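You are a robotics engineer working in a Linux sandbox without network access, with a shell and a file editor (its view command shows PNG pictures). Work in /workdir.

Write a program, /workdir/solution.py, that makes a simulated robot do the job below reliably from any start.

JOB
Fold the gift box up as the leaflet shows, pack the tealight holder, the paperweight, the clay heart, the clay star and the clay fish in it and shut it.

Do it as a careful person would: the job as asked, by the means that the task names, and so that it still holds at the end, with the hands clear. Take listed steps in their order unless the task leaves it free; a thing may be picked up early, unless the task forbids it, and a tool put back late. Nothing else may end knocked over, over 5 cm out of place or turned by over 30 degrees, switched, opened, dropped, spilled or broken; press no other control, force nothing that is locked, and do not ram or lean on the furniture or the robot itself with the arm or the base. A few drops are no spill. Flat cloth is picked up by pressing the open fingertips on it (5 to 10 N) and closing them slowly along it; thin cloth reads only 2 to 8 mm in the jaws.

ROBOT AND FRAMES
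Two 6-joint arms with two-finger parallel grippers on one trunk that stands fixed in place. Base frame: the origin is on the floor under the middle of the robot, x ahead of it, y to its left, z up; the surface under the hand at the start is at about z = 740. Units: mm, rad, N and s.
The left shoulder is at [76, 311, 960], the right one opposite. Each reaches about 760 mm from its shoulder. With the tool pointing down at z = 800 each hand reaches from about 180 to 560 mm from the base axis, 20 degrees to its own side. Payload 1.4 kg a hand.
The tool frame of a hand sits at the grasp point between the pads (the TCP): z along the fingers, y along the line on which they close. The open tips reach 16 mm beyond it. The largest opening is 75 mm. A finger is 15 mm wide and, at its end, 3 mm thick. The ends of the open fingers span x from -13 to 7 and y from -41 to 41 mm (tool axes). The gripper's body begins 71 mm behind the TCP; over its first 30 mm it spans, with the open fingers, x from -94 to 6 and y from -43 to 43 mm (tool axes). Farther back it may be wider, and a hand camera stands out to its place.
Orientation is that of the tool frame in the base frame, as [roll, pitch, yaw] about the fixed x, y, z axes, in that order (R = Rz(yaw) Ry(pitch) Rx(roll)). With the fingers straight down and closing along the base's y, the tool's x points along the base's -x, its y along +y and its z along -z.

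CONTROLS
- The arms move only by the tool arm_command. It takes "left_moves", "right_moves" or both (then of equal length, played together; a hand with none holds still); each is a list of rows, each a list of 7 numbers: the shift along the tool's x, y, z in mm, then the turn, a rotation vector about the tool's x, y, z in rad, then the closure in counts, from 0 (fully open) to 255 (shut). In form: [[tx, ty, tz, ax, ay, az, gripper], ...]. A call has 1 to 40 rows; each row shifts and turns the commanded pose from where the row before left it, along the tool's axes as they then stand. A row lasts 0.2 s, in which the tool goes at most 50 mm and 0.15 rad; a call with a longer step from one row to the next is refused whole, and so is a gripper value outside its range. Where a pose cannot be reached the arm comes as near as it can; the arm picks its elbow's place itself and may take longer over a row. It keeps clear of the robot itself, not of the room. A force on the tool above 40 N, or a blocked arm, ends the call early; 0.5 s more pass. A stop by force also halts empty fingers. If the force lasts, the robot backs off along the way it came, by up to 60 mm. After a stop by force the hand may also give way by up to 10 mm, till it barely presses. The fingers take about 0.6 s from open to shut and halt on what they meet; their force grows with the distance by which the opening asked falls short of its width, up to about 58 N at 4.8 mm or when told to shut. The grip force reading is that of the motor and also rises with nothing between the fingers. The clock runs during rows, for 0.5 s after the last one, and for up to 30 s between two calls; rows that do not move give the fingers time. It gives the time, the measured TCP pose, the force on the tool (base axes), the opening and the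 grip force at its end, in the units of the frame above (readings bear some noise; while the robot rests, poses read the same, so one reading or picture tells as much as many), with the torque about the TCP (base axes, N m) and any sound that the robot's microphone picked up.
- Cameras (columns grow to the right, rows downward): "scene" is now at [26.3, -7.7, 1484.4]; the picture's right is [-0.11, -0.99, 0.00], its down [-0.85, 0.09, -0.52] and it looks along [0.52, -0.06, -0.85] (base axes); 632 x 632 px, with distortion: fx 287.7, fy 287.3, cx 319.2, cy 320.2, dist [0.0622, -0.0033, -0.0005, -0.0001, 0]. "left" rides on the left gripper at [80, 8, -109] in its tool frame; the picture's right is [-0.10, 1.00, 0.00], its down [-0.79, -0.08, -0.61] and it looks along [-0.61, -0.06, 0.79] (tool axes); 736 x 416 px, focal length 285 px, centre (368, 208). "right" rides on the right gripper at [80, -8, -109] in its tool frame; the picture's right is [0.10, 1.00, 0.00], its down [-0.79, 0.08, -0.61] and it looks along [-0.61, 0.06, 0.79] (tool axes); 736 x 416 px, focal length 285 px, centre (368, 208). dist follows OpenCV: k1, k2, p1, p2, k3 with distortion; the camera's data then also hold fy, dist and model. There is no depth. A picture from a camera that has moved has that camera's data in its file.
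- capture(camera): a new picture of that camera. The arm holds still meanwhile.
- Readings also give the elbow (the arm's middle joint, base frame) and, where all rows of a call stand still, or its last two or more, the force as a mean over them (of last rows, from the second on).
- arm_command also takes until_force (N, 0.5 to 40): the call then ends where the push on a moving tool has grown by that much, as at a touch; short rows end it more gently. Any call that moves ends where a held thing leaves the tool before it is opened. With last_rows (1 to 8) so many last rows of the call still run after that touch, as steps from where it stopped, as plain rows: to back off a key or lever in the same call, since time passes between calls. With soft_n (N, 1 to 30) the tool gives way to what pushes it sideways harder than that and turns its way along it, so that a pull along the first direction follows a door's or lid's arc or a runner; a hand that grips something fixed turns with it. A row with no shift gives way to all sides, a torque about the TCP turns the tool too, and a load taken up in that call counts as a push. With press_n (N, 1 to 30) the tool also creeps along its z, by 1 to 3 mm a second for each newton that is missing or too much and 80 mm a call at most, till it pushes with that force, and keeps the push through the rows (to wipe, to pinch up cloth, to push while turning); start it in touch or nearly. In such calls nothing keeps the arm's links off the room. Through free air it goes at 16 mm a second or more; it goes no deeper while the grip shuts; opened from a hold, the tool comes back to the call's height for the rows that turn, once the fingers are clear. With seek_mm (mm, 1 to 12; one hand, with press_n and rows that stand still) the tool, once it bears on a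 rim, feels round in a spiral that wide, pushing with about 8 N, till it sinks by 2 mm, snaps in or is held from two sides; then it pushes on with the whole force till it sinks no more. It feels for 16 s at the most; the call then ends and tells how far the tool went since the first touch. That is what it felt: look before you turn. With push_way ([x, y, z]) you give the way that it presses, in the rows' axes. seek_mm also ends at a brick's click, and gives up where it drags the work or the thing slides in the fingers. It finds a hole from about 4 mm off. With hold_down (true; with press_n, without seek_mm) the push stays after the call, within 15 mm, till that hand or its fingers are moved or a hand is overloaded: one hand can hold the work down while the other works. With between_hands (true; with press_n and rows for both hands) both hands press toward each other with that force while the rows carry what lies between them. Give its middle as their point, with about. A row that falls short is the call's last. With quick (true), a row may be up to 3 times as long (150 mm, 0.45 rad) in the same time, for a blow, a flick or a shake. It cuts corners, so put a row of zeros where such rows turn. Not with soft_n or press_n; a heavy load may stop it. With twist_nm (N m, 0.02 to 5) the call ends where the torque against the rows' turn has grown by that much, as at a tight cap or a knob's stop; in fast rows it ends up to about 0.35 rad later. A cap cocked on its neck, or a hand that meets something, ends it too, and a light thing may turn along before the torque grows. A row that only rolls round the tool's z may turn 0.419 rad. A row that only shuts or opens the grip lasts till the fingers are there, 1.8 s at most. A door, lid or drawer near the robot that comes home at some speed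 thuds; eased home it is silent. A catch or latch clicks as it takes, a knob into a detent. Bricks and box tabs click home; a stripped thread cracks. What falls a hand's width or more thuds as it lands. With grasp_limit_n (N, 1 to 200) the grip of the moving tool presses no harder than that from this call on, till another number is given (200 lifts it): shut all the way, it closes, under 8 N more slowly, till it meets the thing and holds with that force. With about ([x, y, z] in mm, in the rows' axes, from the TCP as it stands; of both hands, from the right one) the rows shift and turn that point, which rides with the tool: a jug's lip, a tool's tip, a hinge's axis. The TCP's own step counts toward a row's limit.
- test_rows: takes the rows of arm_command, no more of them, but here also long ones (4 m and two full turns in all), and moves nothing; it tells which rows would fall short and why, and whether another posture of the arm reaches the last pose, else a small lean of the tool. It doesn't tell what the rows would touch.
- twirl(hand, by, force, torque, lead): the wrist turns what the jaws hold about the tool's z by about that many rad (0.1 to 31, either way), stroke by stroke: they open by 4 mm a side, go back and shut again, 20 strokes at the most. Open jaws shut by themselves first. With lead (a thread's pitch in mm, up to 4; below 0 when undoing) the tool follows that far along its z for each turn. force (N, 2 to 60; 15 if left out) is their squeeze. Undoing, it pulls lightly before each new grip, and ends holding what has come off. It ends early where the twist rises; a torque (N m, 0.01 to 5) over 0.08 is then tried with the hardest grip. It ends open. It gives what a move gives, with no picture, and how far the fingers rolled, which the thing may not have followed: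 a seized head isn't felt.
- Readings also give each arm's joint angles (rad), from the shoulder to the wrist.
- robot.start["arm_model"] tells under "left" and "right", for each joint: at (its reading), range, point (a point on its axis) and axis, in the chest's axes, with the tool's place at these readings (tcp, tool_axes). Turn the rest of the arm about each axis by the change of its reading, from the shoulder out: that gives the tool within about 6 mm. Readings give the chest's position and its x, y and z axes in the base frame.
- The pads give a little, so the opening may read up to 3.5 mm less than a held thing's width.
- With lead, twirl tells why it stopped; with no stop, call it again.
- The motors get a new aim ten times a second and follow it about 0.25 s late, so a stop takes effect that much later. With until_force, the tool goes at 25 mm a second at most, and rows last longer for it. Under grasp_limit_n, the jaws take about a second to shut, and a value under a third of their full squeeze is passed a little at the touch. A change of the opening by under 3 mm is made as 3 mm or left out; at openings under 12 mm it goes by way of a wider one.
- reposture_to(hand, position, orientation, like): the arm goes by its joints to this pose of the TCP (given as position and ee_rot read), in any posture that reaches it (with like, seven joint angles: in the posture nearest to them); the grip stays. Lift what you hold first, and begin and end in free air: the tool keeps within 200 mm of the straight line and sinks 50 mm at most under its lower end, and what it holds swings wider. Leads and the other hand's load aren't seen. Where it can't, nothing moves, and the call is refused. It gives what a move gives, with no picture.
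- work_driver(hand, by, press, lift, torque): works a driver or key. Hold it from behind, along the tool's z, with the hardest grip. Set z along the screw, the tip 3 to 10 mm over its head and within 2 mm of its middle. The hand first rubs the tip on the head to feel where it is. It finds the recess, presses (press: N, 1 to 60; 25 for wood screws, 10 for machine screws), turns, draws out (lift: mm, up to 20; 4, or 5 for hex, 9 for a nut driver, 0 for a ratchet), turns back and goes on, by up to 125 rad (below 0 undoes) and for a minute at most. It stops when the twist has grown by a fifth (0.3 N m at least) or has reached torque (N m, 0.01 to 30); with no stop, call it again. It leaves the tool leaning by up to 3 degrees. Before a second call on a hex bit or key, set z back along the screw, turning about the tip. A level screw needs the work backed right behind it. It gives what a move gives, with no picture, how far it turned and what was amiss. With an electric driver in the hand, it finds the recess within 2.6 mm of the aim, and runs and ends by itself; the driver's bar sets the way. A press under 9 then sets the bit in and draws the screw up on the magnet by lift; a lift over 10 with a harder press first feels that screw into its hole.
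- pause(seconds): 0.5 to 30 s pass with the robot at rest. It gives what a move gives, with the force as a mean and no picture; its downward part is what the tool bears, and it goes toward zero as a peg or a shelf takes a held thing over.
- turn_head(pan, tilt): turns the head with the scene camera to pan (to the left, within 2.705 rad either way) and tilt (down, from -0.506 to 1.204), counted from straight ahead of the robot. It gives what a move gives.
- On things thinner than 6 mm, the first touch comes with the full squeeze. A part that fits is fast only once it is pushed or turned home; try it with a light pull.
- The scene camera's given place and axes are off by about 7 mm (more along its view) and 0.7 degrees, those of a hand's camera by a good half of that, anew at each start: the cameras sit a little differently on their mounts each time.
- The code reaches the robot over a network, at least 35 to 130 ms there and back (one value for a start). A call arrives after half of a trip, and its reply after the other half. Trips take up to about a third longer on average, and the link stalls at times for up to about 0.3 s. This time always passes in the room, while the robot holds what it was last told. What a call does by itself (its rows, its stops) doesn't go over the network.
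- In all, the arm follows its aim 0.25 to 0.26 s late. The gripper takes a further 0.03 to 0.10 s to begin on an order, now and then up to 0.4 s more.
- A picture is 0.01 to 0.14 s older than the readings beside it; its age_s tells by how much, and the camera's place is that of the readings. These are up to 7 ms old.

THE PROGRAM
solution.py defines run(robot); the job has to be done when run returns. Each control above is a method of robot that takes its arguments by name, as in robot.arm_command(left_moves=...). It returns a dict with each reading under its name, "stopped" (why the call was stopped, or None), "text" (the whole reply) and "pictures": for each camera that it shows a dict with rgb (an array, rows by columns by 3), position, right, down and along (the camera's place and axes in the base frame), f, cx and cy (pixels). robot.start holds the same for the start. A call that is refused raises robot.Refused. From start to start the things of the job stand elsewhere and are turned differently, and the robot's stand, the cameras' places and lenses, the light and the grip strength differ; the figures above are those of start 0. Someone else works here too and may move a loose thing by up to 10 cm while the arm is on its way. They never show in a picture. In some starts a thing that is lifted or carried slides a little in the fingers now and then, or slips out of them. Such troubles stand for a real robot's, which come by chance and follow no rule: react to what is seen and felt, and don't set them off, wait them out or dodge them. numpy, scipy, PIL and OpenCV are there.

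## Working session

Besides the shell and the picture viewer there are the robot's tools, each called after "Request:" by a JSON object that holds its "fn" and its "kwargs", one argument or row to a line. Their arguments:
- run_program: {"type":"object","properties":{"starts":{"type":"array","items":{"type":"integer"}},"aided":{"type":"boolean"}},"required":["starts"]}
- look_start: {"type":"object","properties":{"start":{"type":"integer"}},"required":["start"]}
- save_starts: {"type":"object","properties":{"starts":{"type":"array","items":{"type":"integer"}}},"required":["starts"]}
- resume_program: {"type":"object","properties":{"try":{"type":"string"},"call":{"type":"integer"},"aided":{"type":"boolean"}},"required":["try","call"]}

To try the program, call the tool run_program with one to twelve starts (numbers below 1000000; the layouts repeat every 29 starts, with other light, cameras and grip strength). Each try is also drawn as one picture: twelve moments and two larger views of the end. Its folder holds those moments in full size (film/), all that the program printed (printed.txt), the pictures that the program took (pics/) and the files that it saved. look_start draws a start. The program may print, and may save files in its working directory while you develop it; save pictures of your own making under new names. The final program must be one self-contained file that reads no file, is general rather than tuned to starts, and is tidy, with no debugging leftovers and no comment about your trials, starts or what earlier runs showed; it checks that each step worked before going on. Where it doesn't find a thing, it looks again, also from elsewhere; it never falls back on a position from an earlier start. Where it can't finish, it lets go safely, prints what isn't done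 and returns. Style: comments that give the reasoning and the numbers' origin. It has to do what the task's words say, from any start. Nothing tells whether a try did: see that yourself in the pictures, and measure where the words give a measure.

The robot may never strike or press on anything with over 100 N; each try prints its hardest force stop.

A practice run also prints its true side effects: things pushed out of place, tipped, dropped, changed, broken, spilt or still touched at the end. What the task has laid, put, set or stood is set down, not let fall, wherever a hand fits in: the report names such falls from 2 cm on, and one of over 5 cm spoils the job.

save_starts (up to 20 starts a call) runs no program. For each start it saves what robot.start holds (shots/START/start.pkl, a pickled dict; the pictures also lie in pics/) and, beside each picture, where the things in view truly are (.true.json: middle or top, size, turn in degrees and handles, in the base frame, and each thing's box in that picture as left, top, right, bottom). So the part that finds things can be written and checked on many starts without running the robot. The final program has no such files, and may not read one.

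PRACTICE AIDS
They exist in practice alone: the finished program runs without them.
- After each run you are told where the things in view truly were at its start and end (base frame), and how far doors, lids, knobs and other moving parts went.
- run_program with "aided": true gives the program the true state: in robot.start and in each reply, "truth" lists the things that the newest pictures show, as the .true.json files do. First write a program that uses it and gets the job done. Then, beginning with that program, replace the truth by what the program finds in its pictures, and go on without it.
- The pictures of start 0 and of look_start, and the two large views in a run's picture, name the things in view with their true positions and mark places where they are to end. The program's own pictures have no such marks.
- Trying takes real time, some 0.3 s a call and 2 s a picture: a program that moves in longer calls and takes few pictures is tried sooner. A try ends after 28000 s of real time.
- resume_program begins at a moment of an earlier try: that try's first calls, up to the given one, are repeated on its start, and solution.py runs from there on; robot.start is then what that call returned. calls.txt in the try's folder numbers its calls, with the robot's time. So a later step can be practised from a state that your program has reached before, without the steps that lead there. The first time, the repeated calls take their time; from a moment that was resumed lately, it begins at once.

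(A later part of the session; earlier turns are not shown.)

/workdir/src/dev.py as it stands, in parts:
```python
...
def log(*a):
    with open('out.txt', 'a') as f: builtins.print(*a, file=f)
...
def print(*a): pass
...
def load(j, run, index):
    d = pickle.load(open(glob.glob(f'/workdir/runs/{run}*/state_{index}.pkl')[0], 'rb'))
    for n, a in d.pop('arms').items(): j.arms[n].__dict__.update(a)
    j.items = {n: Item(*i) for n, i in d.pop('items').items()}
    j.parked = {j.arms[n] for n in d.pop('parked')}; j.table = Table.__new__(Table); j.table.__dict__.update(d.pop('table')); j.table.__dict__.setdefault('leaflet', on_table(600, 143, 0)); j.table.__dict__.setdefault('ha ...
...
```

View /workdir/tmp/m.png

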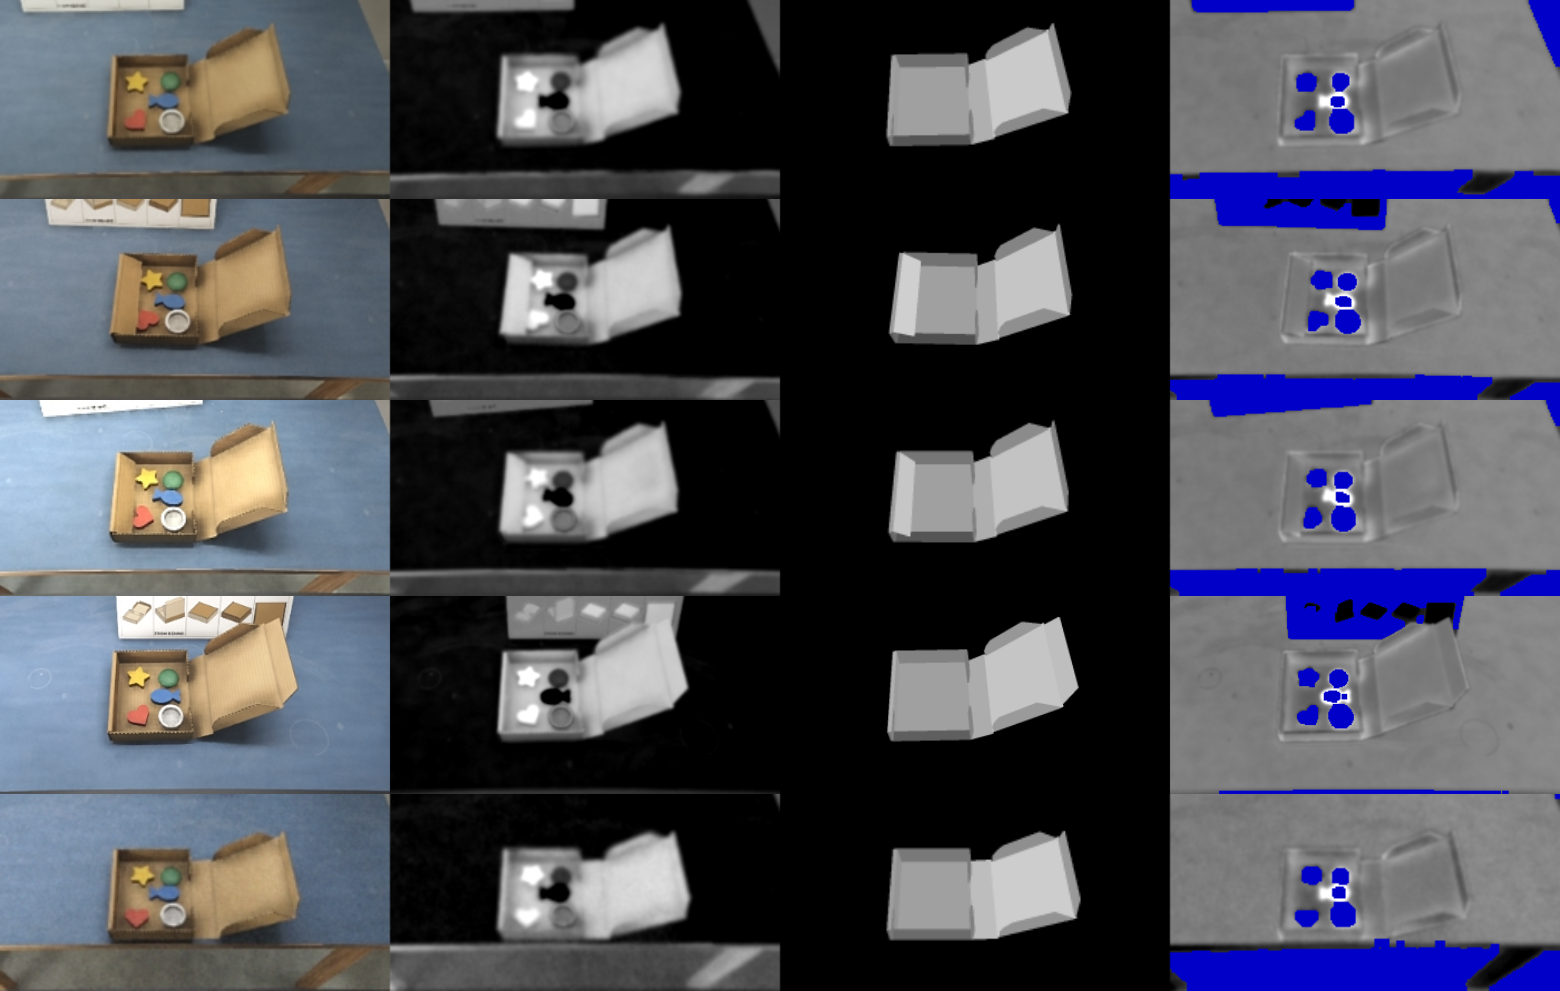

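```bash
cd /workdir; python - <<'EOF'
import pickle,cv2,numpy as np
ims=[]
for run,sel in (('080_start300',slice(-13,-4)),('084_start332',slice(-13,-4))):
  L=[x for x in pickle.load(open(f'runs/{run}/log.pkl','rb')) if x[0]=='scene']
  for cam,st,r in L[sel][:8]:
        t={x['name']:x for x in r['truth']}
        print(t.get('gift box',{}).get('centre'), t.get('clay fish',{}).get('centre'),t.get('clay fish',{}).get('yaw'), t.get('tealight holder',{}).get('centre'))
        ims.append(cv2.resize(r['pictures']['scene']['rgb'][290:370,270:400],None,fx=3,fy=3,interpolation=cv2.INTER_CUBIC))
while len(ims)%4: ims.append(ims[0]*0)
cv2.imwrite('tmp/m.png',np.vstack([np.hstack(ims[i:i+4]) for i in range(0,len(ims),4)])[...,::-1])
EOF
awk '/^== 15/,/^== 18/' runs/084_start332/out.txt | cut -c1-170; grep -h "  down" runs/08[04]*/out.txt | awk '{gsub(/[][]/," "); if ($5<-5 || $5>4) print}'
```

```text
[385.0, 14.0, 741.0] [385.0, -12.0, 751.0] 104.0 [345.0, 4.0, 761.0]
[385.0, 14.0, 741.0] [385.0, -12.0, 751.0] 104.0 [345.0, 4.0, 761.0]
[385.0, 14.0, 741.0] [385.0, -12.0, 751.0] 104.0 [345.0, 4.0, 761.0]
[385.0, 14.0, 741.0] [385.0, -12.0, 751.0] 104.0 [345.0, 4.0, 761.0]
[385.0, 14.0, 741.0] [385.0, -12.0, 751.0] 104.0 [346.0, -5.0, 761.0]
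[385.0, 14.0, 741.0] [385.0, -12.0, 751.0] 104.0 [346.0, -5.0, 761.0]
[385.0, 14.0, 741.0] [385.0, -12.0, 751.0] 104.0 [346.0, -5.0, 761.0]
[385.0, 14.0, 741.0] [385.0, -12.0, 751.0] 104.0 [346.0, -5.0, 761.0]
[385.0, 23.0, 741.0] [384.0, -3.0, 751.0] 97.0 [602.0, -288.0, 749.0]
[385.0, 23.0, 741.0] [384.0, -3.0, 751.0] 97.0 [341.0, 12.0, 807.0]
[385.0, 23.0, 741.0] [384.0, -3.0, 751.0] 97.0 [340.0, 12.0, 752.0]
[385.0, 23.0, 741.0] [384.0, -3.0, 751.0] 97.0 [340.0, 12.0, 752.0]
[385.0, 23.0, 741.0] [384.0, -3.0, 751.0] 97.0 [340.0, 12.0, 752.0]
[385.0, 23.0, 741.0] [384.0, -3.0, 751.0] 97.0 [340.0, 12.0, 752.0]
[385.0, 23.0, 741.0] [384.0, -3.0, 751.0] 97.0 [340.0, 12.0, 752.0]
[385.0, 23.0, 741.0] [384.0, -3.0, 751.0] 97.0 [340.0, 12.0, 752.0]
== 15 pack the clay fish (call 461, 1262 s, real 1538, near 36)
  item clay fish left [542.5 418.7 740. ] [-0.3 -1.8  0. ] 1.31 41 18 [ 0.  0. -1.] err [ 1.1 -1.8]
  item clay fish left [543.7 421.1 740. ] [1.2 2.4 0. ] 1.23 35 38 [ 0.2  0.2 -1. ] err [2.3 0.7]
  item clay fish left [543.9 419.8 740. ] [ 0.2 -1.4  0. ] 1.34 38 40 [ 0.3  0.2 -1. ] err [ 2.5 -0.7]
  held 35.0 16.8 [-1.1  0.1 -2.8]
  down 35.0 [ 1.6 -2.  -2.6]
 look 1311 box [392.9  20.8] -0.5 err [-0.5  0.3] -0.5 fit 0.000 
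== 16 pack the tealight holder (call 477, 1311 s, real 1591, near 376)
  item tealight holder right [ 609.  -290.4  740. ] [-0.4  1.4  0. ] 1.07 56 21 [ 0.6 -0.  -0.8] err [-1.3  0.1]
  held 53.5 17.0 [-4.3  0.1 -1.4]
  down 53.5 [-0.4  0.4 -2.4]
 look 1359 box [393.1  20.8] -0.5 err [-0.3  0.3] -0.5 fit 0.000 
== 17 pack the paperweight (call 489, 1359 s, real 1661, near 309)
  item paperweight right [ 391.4 -410.1  740. ] [0.3 1.1 0. ] 0.86 47 52 [ 0.  0. -1.] err [-2.   0.5]
  held 46.2 16.4 [-2.6 -0.2  0.2]
  down 46.2 [0.5 0.4 0. ]
 look 1394 box [393.1  20.9] -0.5 err [-0.3  0.4] -0.5 fit 0.000 
== 18 pack the clay heart (call 502, 1394 s, real 1701, near 363)
  down 53.5   -6.6  -5.5 -16.  
  down 41.3   1.6 -1.6 -5.4 
  down 46.0   -2.5   0.1 -12.5 
  down 53.2   0.5  1.5 -5.3 
  down 40.2   -1.8   0.3 -18.6 
```

View /workdir/tmp/m.png

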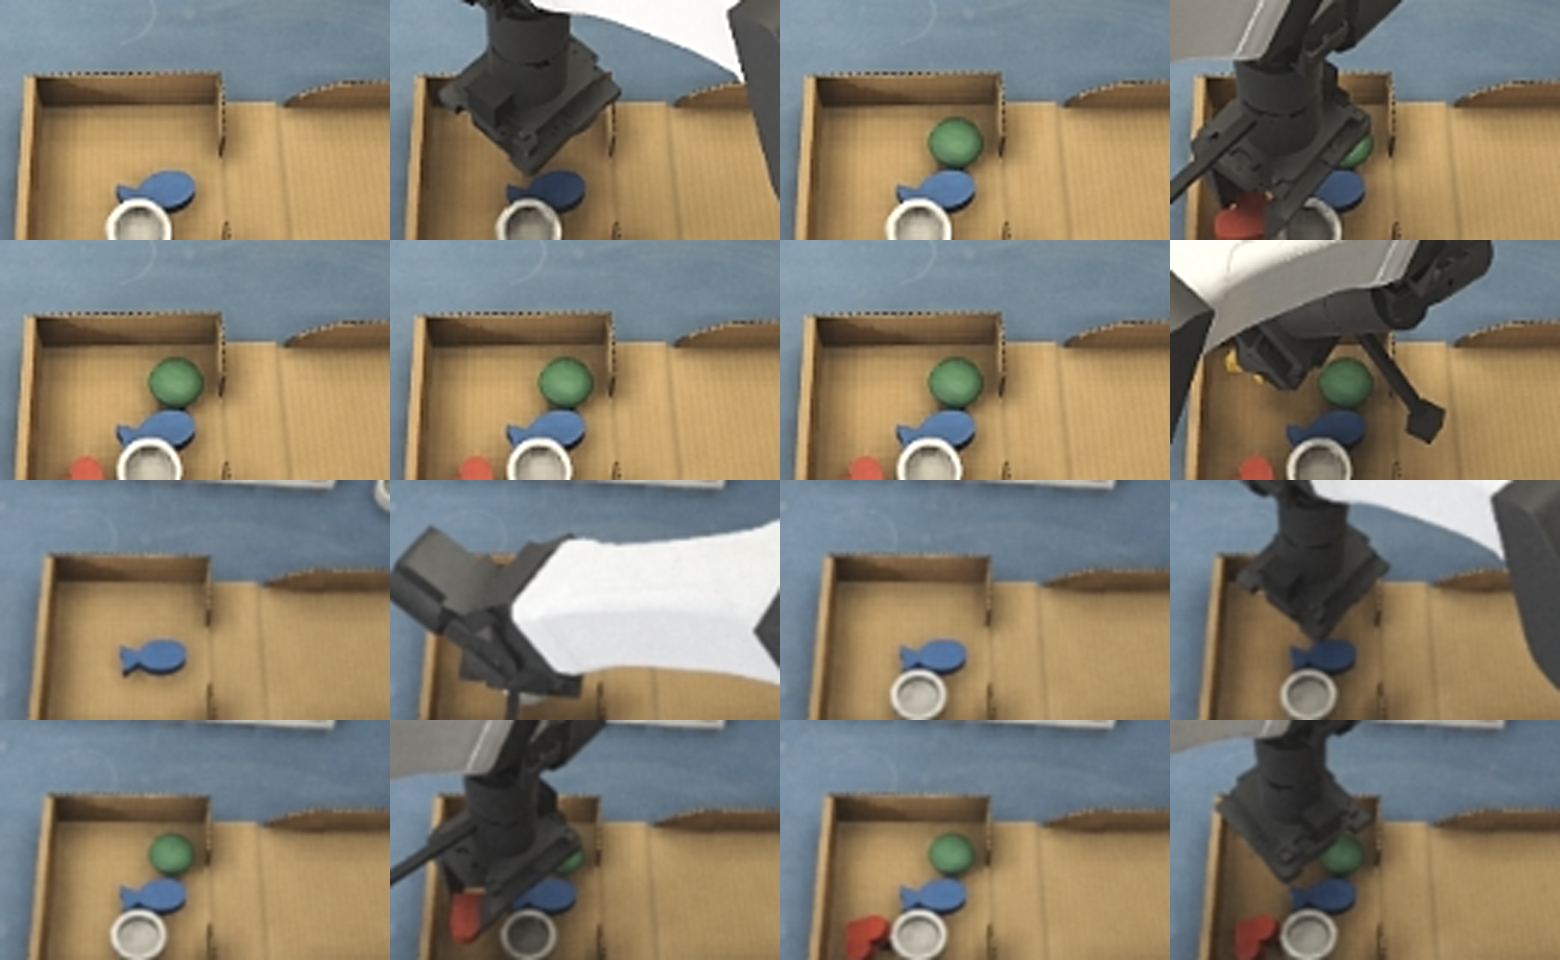

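```bash
cd /workdir && wc -l src/*.py && cat src/mk.sh && cat src/4pack.py
```

```text
   362 src/1core.py
   477 src/2see.py
   277 src/3station.py
   245 src/4pack.py
   479 src/5fold.py
   203 src/6lid.py
    13 src/7main.py
    66 src/dev.py
  2122 total
#!/bin/bash
# mk.sh [UPTO [RUN INDEX]]  dev build (EXP=file appends an experiment);   mk.sh final  -> clean solution.py
cd /workdir/src
if [ "$1" = final ]; then cat [1-7]*.py | grep -v '# DEV' > ../solution.py; exit; fi
{ cat [1-6]*.py dev.py; echo "UPTO = ${1:-None}"; [ -n "$2" ] && echo "FROM = ('$2', $3)" || echo "FROM = None"; [ -n "$EXP" ] && cat ../$EXP; } > ../solution.py
exit 0


# ------------------------------------------------------------------ the items

# Places on the box's floor. They keep within 79 mm of the middle across, for the lid's wings,
# and leave a lane at the front for the finger that holds the box down.
SLOTS = {"clay fish": (0, -33), "tealight holder": (-51, -42), "paperweight": (50, -42),
         "clay heart": (-50, 30), "clay star": (50, 30)}
GRIP = 20.0          # N; the items weigh about 1 N


def width_of(item, facing, aside=0):
    """The ends (mm from its middle) of what the pads meet of an item when the tool's x has that azimuth."""
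    along, across = (item.footprint @ about("z", facing)[:2, :2]).T
    across = across[np.abs(along - np.clip(aside, along.min(), along.max())) < 9]
    return across.min() - 1, across.max() + 1


def fits(x, y, spare=0):
    """Whether points on the box's floor leave room for the lid's wings and flap, and for the back ears."""
    return np.abs(x).max() < 85 - spare and -78 + spare < y.min() and y.max() < 73 - spare


def item_balls(item):
    return as_balls(item.middle + np.c_[item.footprint[::9], np.full(len(item.footprint[::9]), 13)], 3)


class Packer(Station):
    def obstacles(self, name=None):
        return np.vstack([self.card_balls(), *(item_balls(item) for other, item in self.items.items() if other != name)])

    def grasps(self, name, arms):
        """Plans to take an item, best first. The jaws hold surest where it is narrowest; the hand leans,
        about the line on which they close, only to reach far."""
        item, plans, obstacles = self.items[name], [], self.obstacles(name)
        ends = {facing: width_of(item, facing) for facing in range(0, 360, 12)}
        narrowest = min(b - a for a, b in ends.values())
        for arm in arms:
            for facing, (a, b) in ends.items():
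                for lean in (0, -15, 18, 35, 48) if b - a < 64 else ():
                    axes = about("z", facing) @ stance(0, lean)
                    # The fingers reach 5 mm past the item's middle and keep 3 mm off what it lies on.
                    middle = item.middle + about("z", facing) @ [0, (a + b) / 2, 8.5 + abs(lean) / 16]
                    grasp = Aim(frame(axes, middle - axes @ [0, 0, TIP_Z - 5]), min(OPEN, b - a + 18))
                    joints, miss = arm.solve(grasp.pose)
                    if miss < .5:
                        balls = arm.balls(joints, grasp.opening)
                        margin = min(self.margin(arm, [grasp, raised(grasp, 50)]), apart(balls, obstacles) + 10)
                        dislike = .8 * max(0, b - a - narrowest - 2) + .2 * abs(lean) + abs(joints[5])
                        plans.append(Plan(margin, min(margin, 18) - dislike, arm, (grasp, b - a)))
        return sorted((plan for plan in plans if plan.margin > 3), key=lambda plan: -plan.score)

    def placing(self, name, plan, place):
        """The best Aim that sets a held item down at a place, turned about the upright; or None."""
        item, arm, (grasp, width), obstacles = self.items[name], plan.arm, plan.parts, self.obstacles(name)
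        roll, card, options = arm.solve(grasp.pose)[0][5], self.card_balls(), []
        for degrees in range(0, 360, 10):
            motion = frame(about("z", degrees), place) @ frame(origin=-item.middle)
            aim, body = Aim(motion @ grasp.pose, min(OPEN, width + 9)), item_balls(item)
            body[:, :3] = carry(motion, body[:, :3])
            x, y, _ = carry(inv(self.box), body[:, :3]).T
            # The fish has to lie along the box, as it is longer than its slot is wide.
            if apart(body, obstacles) < -3 or self.on_floor(place) and (not fits(x, y, 3) or name == "clay fish" and np.ptp(x) > 38):
                continue
            joints, miss = arm.solve(aim.pose)
            # An item may be brushed, but a back ear that is pushed out would block the back wall.
            hand = arm.balls(joints, aim.opening)
            margin = miss < .5 and min(self.margin(arm, [aim, raised(aim, 60)]), apart(hand, obstacles) + 8, apart(hand, card))
            if margin > 3:
                options.append((min(margin, 14) - abs(joints[5] - roll) - (name == "clay fish") * np.ptp(x) / 3, degrees, aim))
        return max(options)[2] if options else None

    def slots(self, name):
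        """Places in the box: the item's own and, should that be taken, the free ones next to it."""
        others = self.obstacles(name)
        spots = sorted(product(range(-54, 55, 6), range(-42, 43, 6)), key=lambda spot: norm(np.subtract(spot, SLOTS[name])))
        places = [carry(self.box, [*spot, CARD]) for spot in [SLOTS[name]] + spots]
        reach = 13 if name == "clay fish" else np.sqrt(ITEMS[name][1] / np.pi)
        places = [place for place in places if apart(as_balls([place + 13 * UP], reach), others) > -1]
        return places[:1] + places[4:40:7]

    def free_places(self, name, arm, outline):
        """The best place on the table in easy reach, off the outline and off the other things."""
        others = np.array([item.middle for other, item in self.items.items() if other != name] + [np.zeros(3)])
        places = [np.array([x, y * arm.side, TABLE]) for x in range(270, 560, 15) for y in range(200, 580, 15)]
        places = [place for place in places if self.table.inside(place) > 50 and cdist([place], others).min() > 80
                  and self.table.off_leaflet(as_balls([place], 0)) > 100
                  and cv2.pointPolygonTest(outline, tuple(place[:2]), True) < -75]
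        return sorted(places, key=lambda place: norm(place[:2] - [380, 380 * arm.side]) + .3 * norm(place - self.items[name].middle))[:1]

    def plan_move(self, name, plans, outline, boxed):
        """One of the grasps and where it leads: into the box if that is asked and can be done, else to a free place."""
        good = [plan for plan in plans[:12] if plan.score > plans[0].score - 8]
        options = list(product(self.slots(name), good)) if boxed else []
        for place, plan in options + [(place, plan) for plan in plans[:14:2] for place in self.free_places(name, plan.arm, outline)]:
            aim = self.placing(name, plan, place)
            if aim:
                return plan, aim
        raise Trouble(f"there is no way to move the {name}")

    def rake_plans(self, name, past, aside):
        """Plans to hook an item by its far upper edge, `past` that edge and `aside` of its middle.
        A shut hand on its side can lean farther than an open one, and so reaches farther."""
        item, obstacles = self.items[name], self.obstacles(name)
        arm = self.left if item.middle[1] > 0 else self.right
        outward = np.degrees(np.arctan2(*(item.middle - arm.points[0])[1::-1]))
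        for swing, facing, lean in product((0, -20, 20), (90, 270), (50, 56, 62, 66)):
            way = about("z", outward + swing)
            axes, back = way @ stance(facing, -lean), -way[:, 0]
            hook = item.middle + way @ [past - width_of(item, outward + swing + 90, aside)[0], aside, ITEMS[name][0] - 6]
            aims = [Aim(frame(axes, hook + far * back - axes @ TIP), 0) for far in (0, 30, 60, 95)]
            pull = [pushing(aims[0], -1.5 * UP)] + [pushing(aim, 2 * back - 1.5 * UP) for aim in aims[1:]]
            plan = self.rate(arm, [[raised(aims[0], 40), aims[0]], pull], lean / 5 + abs(swing) / 5)
            if plan.margin > 2:
                room = apart(as_balls([item.middle + 13 * UP + far * back for far in (40, 60, 85)], 25), obstacles)
                yield plan._replace(score=plan.score + min(0, room, apart(self.swept(arm, aims), obstacles)))

    def rake(self, name):
        """Draws an item nearer that is too far away to be grasped. At the very end of the reach, a corner will do;
        from so far the pictures show an item some mm too large."""
        for past, asides in product((15, 9, 4, 0, -4), ((0,), (-10, 10), (-18, 18))):
            plans = [plan for aside in asides for plan in self.rake_plans(name, past, aside)]
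            if plans:
                break
        else:
            raise Trouble(f"the {name} is out of reach")
        _, _, arm, (near, pull) = max(plans, key=lambda plan: plan.score)
        log("  rake", name, self.items[name].middle, past, asides, carry(near[1].pose, TIP), near[0].pose[:3, 2])  # DEV
        self.travel(arm, near[0])
        # The stretched arm is slow to arrive.
        self.move(arm, near[:1] * 8 + near[1:] * 5 + pull, 7)
        note(self, "raked", arm, pull[-1])  # DEV
        self.let_go(arm)

    def shift(self, name, outline, boxed=False):
        """Takes an item into the box, or off the outline. The hand's camera checks it from just above."""
        plans = self.grasps(name, self.arms.values())
        if not plans or plans[0].margin < 8 and norm((self.items[name].middle - plans[0].arm.points[0])[:2]) > 600:
            return self.rake(name)
        plan, place = self.plan_move(name, plans, outline, boxed)
        arm = plan.arm
        for attempt in range(5):
            hover = raised(plan.parts[0], 45)._replace(opening=OPEN)
            self.travel(arm, hover)
            before = self.items[name].middle
            item = self.find(self.view(arm), name, before)
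            if item is None:
                raise Trouble(f"the {name} is no longer where it was")
            self.items[name] = item
            plan, place = self.plan_move(name, self.grasps(name, [arm]), outline, boxed)
            log("  item", name, arm.name, item.middle, (item.middle - before), round(len(item.footprint) * 2.25 / ITEMS[name][1], 2), round(plan.parts[1]), round(plan.margin), plan.parts[0].pose[:3, 2], true_item(self, name))  # DEV
            way = inv(hover.pose) @ raised(plan.parts[0], 45).pose
            if norm(way[:3, 3]) < 15 and norm(turn_of(way)) < .5 or attempt > 1 and norm(item.middle - before) < 4:
                break
        grasp, width = plan.parts
        self.travel(arm, raised(grasp, 45))
        self.move(arm, [raised(grasp, 22), grasp], 9)
        self.play({arm: [grasp._replace(opening=0)] * 5}, grasp_limit_n=GRIP)
        log("  held", arm.gap, arm.squeeze, arm.miss(grasp))  # DEV
        if not width - 14 < arm.gap < min(width + 14, grasp.opening - 2):
            self.move(arm, [grasp] * 4 + [raised(grasp, 45)], 12)
            raise Trouble(f"the jaws did not get the {name}")
        try:
            self.move(arm, raised(grasp, 30)._replace(opening=0), 10, carrying=True)
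            for _ in range(3):
                self.bring(arm, place)
                if not (boxed and self.box_moved()):
                    break
                self.travel(arm, Aim(self.rest(arm), 0), loaded=True)
                self.parked.add(arm)
                self.look()
                self.items[name] = item
                place = self.plan_move(name, [plan], self.outline(self.box), boxed)[1]
            self.set_down(arm, place)
        except Trouble:
            # An item that is still held goes back to where it was, so that it does not fall.
            if arm.opening == 0 and arm.gap > 10:
                self.bring(arm, grasp)
                self.set_down(arm, grasp)
            raise

    def bring(self, arm, place):
        self.travel(arm, raised(place, 62 if self.on_floor(place.pose[:3, 3]) else 30)._replace(opening=0), loaded=True)
        if arm.gap < 10:
            raise Trouble("the item has slipped out of the jaws")

    def set_down(self, arm, place):
        """A light push makes sure that the item stands before the jaws open."""
        down, place = pushing(place._replace(opening=0), -2 * UP), place._replace(opening=min(OPEN, arm.gap + 11))
        self.move(arm, [raised(down, 20), down], 8, carrying=True)
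        log("  down", arm.gap, arm.miss(place))  # DEV
        self.move(arm, [place] * 5 + [raised(place, 25), raised(place, 60)], 12)

    def search(self, name):
        """Looks for an item that the scene camera does not show, with the hands' cameras."""
        for arm in (self.right, self.left):
            for x, y in ((330, 440), (450, 420), (480, 200), (330, 180), (400, 0)):
                aim = Aim(frame(stance(180, -15), [x, y * arm.side, TABLE + 170]), OPEN)
                if self.margin(arm, [aim]) > 3:
                    self.travel(arm, aim)
                    item = self.find(self.view(arm), name)
                    if item:
                        self.items[name] = item
                        return
            self.park(arm)
        raise Trouble(f"the {name} is not in sight")

    def outline(self, *poses):
        """The part of the table that the blank covers at these poses."""
        return cv2.convexHull(np.vstack([carry(pose, rims(self.angles))[:, :2] for pose in poses]).astype(np.float32))

    def clear_table(self, *poses):
        """Moves the items away that lie within a finger's room of the blank at these poses."""
        for _ in range(9):
            outline = self.outline(self.box, *poses)
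            near = [name for name, item in self.items.items()
                    if cv2.pointPolygonTest(outline, tuple(item.middle[:2]), True) > -52 and not self.on_floor(item.middle)]
            if not near:
                return
            self.attempt(lambda: self.shift(near[0], outline))
        raise Trouble("the items could not be got out of the way")

    def attempt(self, action, guesses=({},)):
        """Does something and looks at what came of it."""
        self.safely(action)
        self.safely(self.park)
        self.regain()
        self.look(guesses)

    def packed(self, name):
        return name in self.items and fits(*carry(inv(self.box), item_balls(self.items[name])[:, :3]).T[:2])

    def pack(self, name):
        def action():
            if name not in self.items:
                self.search(name)
            if not self.packed(name):
                self.shift(name, self.outline(self.box), boxed=True)

        for _ in range(6):
            if self.packed(name):
                return
            self.attempt(action)
        if not self.packed(name):
            raise Trouble(f"the {name} is not in the box")
```

```bash
cd /workdir && cat src/1core.py
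```

```text
import re
from collections import namedtuple
from functools import partial
from itertools import product

import cv2
import numpy as np
from scipy.ndimage import maximum_filter1d
from scipy.optimize import least_squares
from scipy.spatial.distance import cdist
from scipy.spatial.transform import Rotation

TABLE = 740.0
HANDS = ("left", "right")
UP = np.array([0, 0, 1.0])
inv, norm = np.linalg.inv, np.linalg.norm


class Trouble(Exception):
    """A step cannot be done or did not go as planned."""


# ---------------------------------------------------------------- geometry

def turn(vector):
    return Rotation.from_rotvec(np.asarray(vector, float)).as_matrix()


def turn_of(matrix):
    return Rotation.from_matrix(matrix[:3, :3]).as_rotvec()


def about(axis, degrees):
    return turn(np.radians(degrees) * np.eye(3)["xyz".index(axis)])


def frame(axes=np.eye(3), origin=(0, 0, 0)):
    pose = np.eye(4)
    pose[:3, :3] = axes
    pose[:3, 3] = origin
    return pose


def small(x):
    return frame(turn(x[3:6]), x[:3])


def carry(pose, points):
    return np.asarray(points, float) @ pose[:3, :3].T + pose[:3, 3]


def unit(vector):
    vector = np.asarray(vector, float)
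    return vector / norm(vector, axis=-1, keepdims=True)


def on_table(x, y, yaw):
    return frame(turn([0, 0, yaw]), [x, y, TABLE])


def yaw_of(pose):
    return np.arctan2(pose[1, 0], pose[0, 0])


def between(a, b, share):
    return frame(a[:3, :3] @ turn(share * turn_of(a[:3, :3].T @ b[:3, :3])),
                 a[:3, 3] + share * (b[:3, 3] - a[:3, 3]))


def stance(facing, lean_x=0.0, lean_y=0.0):
    """Tool axes with the fingers down and the tool's x toward the azimuth `facing`;
    the wrist then leans toward +x and +y by the given degrees."""
    return about("y", lean_x) @ about("x", -lean_y) @ about("z", facing) @ np.diag([1.0, -1.0, -1.0])


# -------------------------------------------------------------------- arms

# The fingertip as the hand cameras show it (tool axes): 11 mm wide, 2.7 mm thick.
TIP_FRONT, TIP_BACK, TIP_Z, TIP_THICK = 6.5, -4.8, 14.8, 2.7
TIP = np.array([1, 0, TIP_Z])
OPEN = 75.0


def hand_balls(opening):
    """Balls (x, y, z, radius; tool axes) that cover a hand, measured in the other hand's pictures."""
    finger = np.array([(1, 1.5, 9, 6), (-3, 3, -4, 10), (-9, 6, -22, 16), (-10, 14, -44, 18), (-38, 14, -47, 17),
                       (-8, 16, -62, 18), (-41, 16, -62, 18), (-74, 16, -62, 18)]) + [0, opening / 2, 0, 0]
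    body = [(x, y, -76, 21) for x in (-76, -44, -12) for y in (-25, 25)] \
        + [(-44, 0, z, 34) for z in (-105, -135, -165, -195)] \
        + [(x, 0, -122, 9) for x in (5, 25, 45, 65)] + [(87, 0, -121, 23)]
    return np.vstack([finger, finger * [1, -1, 1, 1], body])


def apart(a, b):
    """The least distance between two sets of balls."""
    return (cdist(a[:, :3], b[:, :3]) - a[:, 3:] - b[:, 3]).min(initial=999)


# One row's aim: the tool's true pose, the opening, and the push (N, and N mm about the TCP).
Aim = namedtuple("Aim", "pose opening push", defaults=(None, np.zeros(6)))


class Arm:
    """One arm: the maker's kinematics, and corrections fitted to the hand camera's pictures."""

    JOINTS = [0, 1, 3, 4, 5, 6]      # the third reading belongs to no joint
    # Expected size of each correction: joint zeros, base shift and turn, camera
    # shift and turn, sag per N m of gravity, and play.
    SPREAD = np.r_[.02, .015, .015, .06, .04, .05, [12] * 3, [.012] * 3, [3] * 3, [.005] * 3,
                   .0001, .0006, .0006, .0015, .0015, .0001, [.001] * 6]
    STIFFNESS = np.array([80, 80, 80, 10, 10, 10.])      # N m a rad, from pressing on the table
    USUAL = np.r_[[0] * 18, 0, .0004, .0004, .0036, .0022, 0, 0, 0, 0, .002, .002, 0]

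    def __init__(self, start, name):
        self.name = name
        self.side = 1 if name == "left" else -1
        model = start["arm_model"][name]
        chest = frame(np.array(start["chest axes"]).T, start["chest position"])
        self.at, self.limits, points, axes = (np.array(model[key], float)[self.JOINTS]
                                              for key in ("at", "range", "point", "axis"))
        self.limits[2, 0] = .42      # with a straighter elbow the arm lags by centimetres and seconds
        self.points, self.axes = carry(chest, points), unit(axes) @ chest[:3, :3].T
        self.tool = chest @ frame(turn(turn_of(np.array(model["tool_axes"]).T)), model["tcp"])
        s = self.side
        self.given_mount = frame(turn(turn_of(np.array([[-.0975 * s, -.787, -.6092],
                                                        [.9952, -.0771 * s, -.0596 * s],
                                                        [0, -.6121, .7907]]))), [80.15, 7.8 * s, -109.3])
        self.fix = self.USUAL.copy()
        self.read(start)
        self.settle()
        self.opening = self.gap

    def read(self, reply):
        self.joints = np.array(reply[self.name + "_joint angles"], float)[self.JOINTS]
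        self.reading = frame(Rotation.from_euler("xyz", reply[self.name + "_ee_rot"]).as_matrix(),
                             reply[self.name + "_position"])
        self.gap = reply[self.name + "_finger_gap"]
        self.force = np.array(reply[self.name + "_ft_force"], float)
        self.squeeze = reply[self.name + "_finger_force"]

    def settle(self, push=np.zeros(6)):
        """Takes the arm's aim to be where it is, with that push."""
        self.push = push
        self.aim, self.aim_joints = self.pose, self.joints
        self.command = self.chain(self.wound(self.joints, push))[0] @ inv(self.chain(self.joints)[0]) @ self.reading

    def chain(self, joints):
        """The tool's pose by the maker's model, with each joint's place and axis."""
        pose, points, axes = np.eye(4), [], []
        for point, axis, r in zip(self.points, self.axes, turn(self.axes * (joints - self.at)[:, None])):
            points.append(pose[:3, :3] @ point + pose[:3, 3])
            axes.append(pose[:3, :3] @ axis)
            pose = pose @ frame(r, point - r @ point)
        return pose @ self.tool, np.array(points), np.array(axes)

    def gravity(self, joints, push=np.zeros(6)):
        """The load on each joint (N m): gravity, from rough link masses, less the tool's push."""
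        tool, p, axes = self.chain(joints)
        centres = np.array([p[0], (p[1] + p[2]) / 2, (p[2] + p[3]) / 2, p[4], p[5], (p[5] + tool[:3, 3]) / 2])
        weights = np.triu(np.tile(9.81e-3 * np.array([0, 1.4, 1.0, .45, .4, .7]), (6, 1)))
        levers = weights @ centres - weights.sum(1)[:, None] * p
        return levers[:, 0] * axes[:, 1] - levers[:, 1] * axes[:, 0] \
            - (np.cross(axes, tool[:3, 3] - p) @ push[:3] + axes @ push[3:]) / 1000

    def bend(self, joints, fix, torque=None):
        torque = self.gravity(joints) if torque is None else torque
        return fix[:6] + fix[18:24] * torque + fix[24:30] * np.tanh(torque / .1)

    def seat(self, fix):
        return frame(origin=self.points[0]) @ small(fix[6:12]) @ frame(origin=-self.points[0])

    def true_pose(self, joints, fix=None, torque=None):
        fix = self.fix if fix is None else fix
        return self.seat(fix) @ self.chain(joints + self.bend(joints, fix, torque))[0]

    @property
    def pose(self):
        """Where the tool truly is. The pose reading is finer than the joint readings."""
        return self.true_pose(self.joints, torque=self.gravity(self.joints, self.push)) \
            @ inv(self.chain(self.joints)[0]) @ self.reading

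    @property
    def mount(self):
        return self.given_mount @ small(self.fix[12:18])

    def solve(self, goal, seed=None, push=np.zeros(6)):
        """Joint readings at which the tool truly is at goal, and by how many mm they miss it."""
        joints = np.array([0, .8, 1.3, .8, 1.57, 0]) if seed is None else seed.copy()
        goal = inv(self.seat(self.fix)) @ goal
        for step in range(50):
            if step < 3 or step % 4 == 0:
                bend = self.bend(joints, self.fix, self.gravity(joints, push))
            tool, points, axes = self.chain(joints + bend)
            miss = np.r_[goal[:3, 3] - tool[:3, 3], 200 * turn_of(goal[:3, :3] @ tool[:3, :3].T)]
            if norm(miss) < .03:
                break
            slope = np.vstack([np.cross(axes, tool[:3, 3] - points).T, 200 * axes.T])
            change = np.linalg.solve(slope.T @ slope + (10 + miss @ miss / 2) * np.eye(6), slope.T @ miss)
            joints = np.clip(joints + change, *self.limits.T)
        return joints, norm(miss)

    def wound(self, joints, push):
        """The joints' aims at which the soft arm gives that push."""
        tool, points, axes = self.chain(joints)
        return joints + (np.cross(axes, tool[:3, 3] - points) @ push[:3] + axes @ push[3:]) / 1000 / self.STIFFNESS

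    def lasting(self, aim, joints=None):
        """The Aim with as much of its push as a call may end on. An arm that ends more than
        50 mm, and 3.3 mm for each newton, off its command counts as blocked."""
        if not aim.push.any():
            return aim
        joints = self.solve(aim.pose, joints, aim.push)[0]
        lead = norm((self.chain(self.wound(joints, aim.push))[0] - self.chain(joints)[0])[:3, 3])
        return aim._replace(push=aim.push * 40 / max(40, lead - 3.2 * norm(aim.push[:3])))

    def make_up(self, extra, aim, most, plane):
        """The further push (N), at most `most`, that makes up what the fingertips miss of an aim.
        Both count only in a plane, given as the matrix that projects onto it."""
        tool, points, axes = self.chain(self.joints)
        levers = np.cross(axes, carry(tool, TIP) - points) @ plane
        give = levers.T @ (levers / (1000 * self.STIFFNESS[:, None]))      # mm a newton
        extra = extra + .8 * np.linalg.solve(give + np.eye(3), plane @ self.miss(aim))
        return extra * min(1, most / (norm(extra) + 1e-9))

    def miss(self, aim):
        return carry(aim.pose, TIP) - carry(self.pose, TIP)

    def balls(self, joints, opening, push=None):
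        """Balls that cover the hand, the wrist and the forearm. With a push, they lie where the robot
        reckons the arm to be when it keeps its arms apart: by the maker's model, at the joints' aims."""
        fix = self.fix if push is None else 0 * self.fix
        tool, p, _ = self.chain(joints + self.bend(joints, fix) if push is None else self.wound(joints, push))
        hand = hand_balls(opening)
        arm = [p[2] + s * (p[3] - p[2]) for s in np.linspace(0, 1, 7)] + [p[4], (p[3] + p[4]) / 2]
        centres = carry(self.seat(fix), np.vstack([carry(tool, hand[:, :3]), arm]))
        return np.c_[centres, np.r_[hand[:, 3], [50] * 9]]

    def off_front(self, joints):
        """The robot keeps even an open hand off its own front, which is at x = 157 up to z = 915."""
        hand = hand_balls(OPEN)
        x, _, z = carry(self.chain(joints)[0], hand[:, :3]).T - hand[:, 3]
        return np.maximum(x - 157, z - 915).min()

    def room(self, joints):
        """By how many mm a posture keeps off the joints' limits, a stretched elbow and the robot's front."""
        limits = np.minimum(joints - self.limits[:, 0], self.limits[:, 1] - joints) * [100, 100, 45, 100, 100, 100]
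        return min(*limits, self.off_front(joints))


def pushing(aim, extra):
    """The Aim with a further push at the fingertips."""
    return aim._replace(push=aim.push + np.r_[extra, np.cross(aim.pose[:3, :3] @ TIP, extra)])


def closure(opening):
    return float(np.clip(255 * (1 - opening / OPEN), 0, 255))


class Rig:
    """Moves the hands through true poses and keeps the readings."""

    def __init__(self, robot):
        self.robot = robot
        self.arms = {name: Arm(robot.start, name) for name in HANDS}
        self.left, self.right = self.arms["left"], self.arms["right"]
        self.reply = robot.start
        self.unsure = set()      # the arms whose command a stop has changed
        self.clicked = False

    def other(self, arm):
        return self.left if arm is self.right else self.right

    def take(self, reply):
        self.reply = reply
        self.clicked |= bool(re.search("heard:.*click", reply["text"]))
        for arm in self.arms.values():
            arm.read(reply)
        odd = [l for l in reply["text"].split("\n") if not l.startswith(("time", "left_", "right_", "chest", "head", "left joints", "right joints", "stops so", "stopped in"))]  # DEV
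        for a in self.arms.values():  # DEV
            if reply["stopped"] or norm((a.command - a.reading)[:3, 3]) > 47 + 3.3 * norm(a.push[:3]): log("  lead", a.name, round(norm((a.command - a.reading)[:3, 3])), a.push[:3], a.force)  # DEV
        if odd or reply["stopped"]: log("  !!", reply["time"], reply["stopped"], odd)  # DEV

    def rows(self, aims):
        """The rows that take each arm to its Aim. The robot allows 50 mm and 0.15 rad a row."""
        goals, rows = {}, []
        for arm, aim in aims.items():
            arm.aim, arm.opening, arm.push = aim
            arm.aim_joints, miss = arm.solve(arm.aim, arm.aim_joints, arm.push)
            if miss > 1: log("  !! miss", arm.name, round(miss, 1), arm.aim_joints.round(2))  # DEV
            goals[arm] = arm.chain(arm.wound(arm.aim_joints, arm.push))[0]
        near = apart(*[a.balls(a.aim_joints, a.opening) for a in self.arms.values()]); self.nearest = min(near, getattr(self, "nearest", 999))  # DEV
        ways = [inv(arm.command) @ goal for arm, goal in goals.items()]
        for left in range(int(max(max(norm(way[:3, 3]) / 49, norm(turn_of(way)) / .148) for way in ways)) + 1, 0, -1):
            rows.append({})
            for arm, goal in goals.items():
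                way = inv(arm.command) @ goal
                row = np.r_[way[:3, 3], turn_of(way)] / left
                arm.command = arm.command @ small(row)
                rows[-1][arm.name + "_moves"] = [*row.tolist(), closure(arm.opening)]
        return rows

    def play(self, tracks, carrying=False, **options):
        """Runs lists of Aims together, one list an arm."""
        steps = [{arm: track[min(index, len(track) - 1)] for arm, track in tracks.items()}
                 for index in range(max(map(len, tracks.values())))]
        rows = [(index, row) for index, aims in enumerate(steps) for row in self.rows(aims)]
        for first in range(0, len(rows), 40):
            part = [row for _, row in rows[first:first + 40]]
            self.take(self.robot.arm_command(**{key: [row[key] for row in part] for key in part[0]}, **options))
            stopped = self.reply["stopped"] or ""
            if not stopped and "out of reach" not in self.reply["text"]:
                continue
            row = re.search(r"row (\d+)", stopped or self.reply["text"].split("out of reach")[1])
            index = rows[min(first + int(row.group(1) if row else 1), len(rows)) - 1][0]
            wanted = {arm: Aim(arm.aim, arm.opening, arm.push) for arm in self.arms.values()} | steps[index]
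            # A stop makes both hands' commands the measured poses; a row that falls short keeps its push.
            for arm in self.arms.values() if stopped else tracks:
                arm.settle(wanted[arm].push * (not stopped))
                self.unsure.add(arm)
            if carrying or "left the tool" not in stopped:
                raise Trouble(stopped or "a pose was out of reach")
            # Card that yields between the jaws counts as a lost load, so the pushes are built up again.
            self.play({arm: self.track(arm, aim, 9) for arm, aim in wanted.items()}, **options)
            return self.play({arm: [aims[arm] for aims in steps[index:]] for arm in tracks}, **options)

    @staticmethod
    def track(arm, goals, step=25.0):
        """Rows of at most `step` mm, and a third as many newtons, from the arm's aim through Aims."""
        rows, last = [], Aim(arm.aim, arm.opening, arm.push)
        goals = goals if isinstance(goals, list) else [goals]
        for goal in goals[:-1] + [arm.lasting(goals[-1])]:
            goal = goal._replace(opening=last.opening) if goal.opening is None else goal
            way = inv(last.pose) @ goal.pose
            count = int(np.ceil(max(.5, norm(way[:3, 3]) / step, norm(goal.push[:3] - last.push[:3]) / (step / 3),
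                                    norm(turn_of(way)) / min(.13, step / 100))))
            rows += [Aim(between(last.pose, goal.pose, s), goal.opening, last.push + s * (goal.push - last.push))
                     for s in np.arange(1, count + 1) / count]
            last = goal
        return rows

    def move(self, arm, goals, step=25.0, **options):
        self.play({arm: self.track(arm, goals, step)}, **options)

    def steer(self, arm, aims, most, crease, step=8):
        """Goes through pushing Aims. The card never resists quite as foreseen, so what the fingertips
        miss across the crease is made up by a further push of at most `most` N."""
        extra, across = np.zeros(3), np.eye(3) - np.outer(crease, crease)
        for aim in aims:
            for _ in range(3):
                self.move(arm, pushing(aim, extra), step)
                note(self, "steer", arm, aim, extra)  # DEV
                spent, extra = norm(extra) > most - .1, arm.make_up(extra, aim, most, across)
                if spent or norm(across @ arm.miss(aim)) < 6:
                    break

    def wait(self, seconds):
        self.take(self.robot.pause(seconds=seconds))

    def picture(self, camera):
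        reply = self.robot.capture(camera=camera)
        keep(self, camera, reply)  # DEV
        return reply["pictures"][camera]
```

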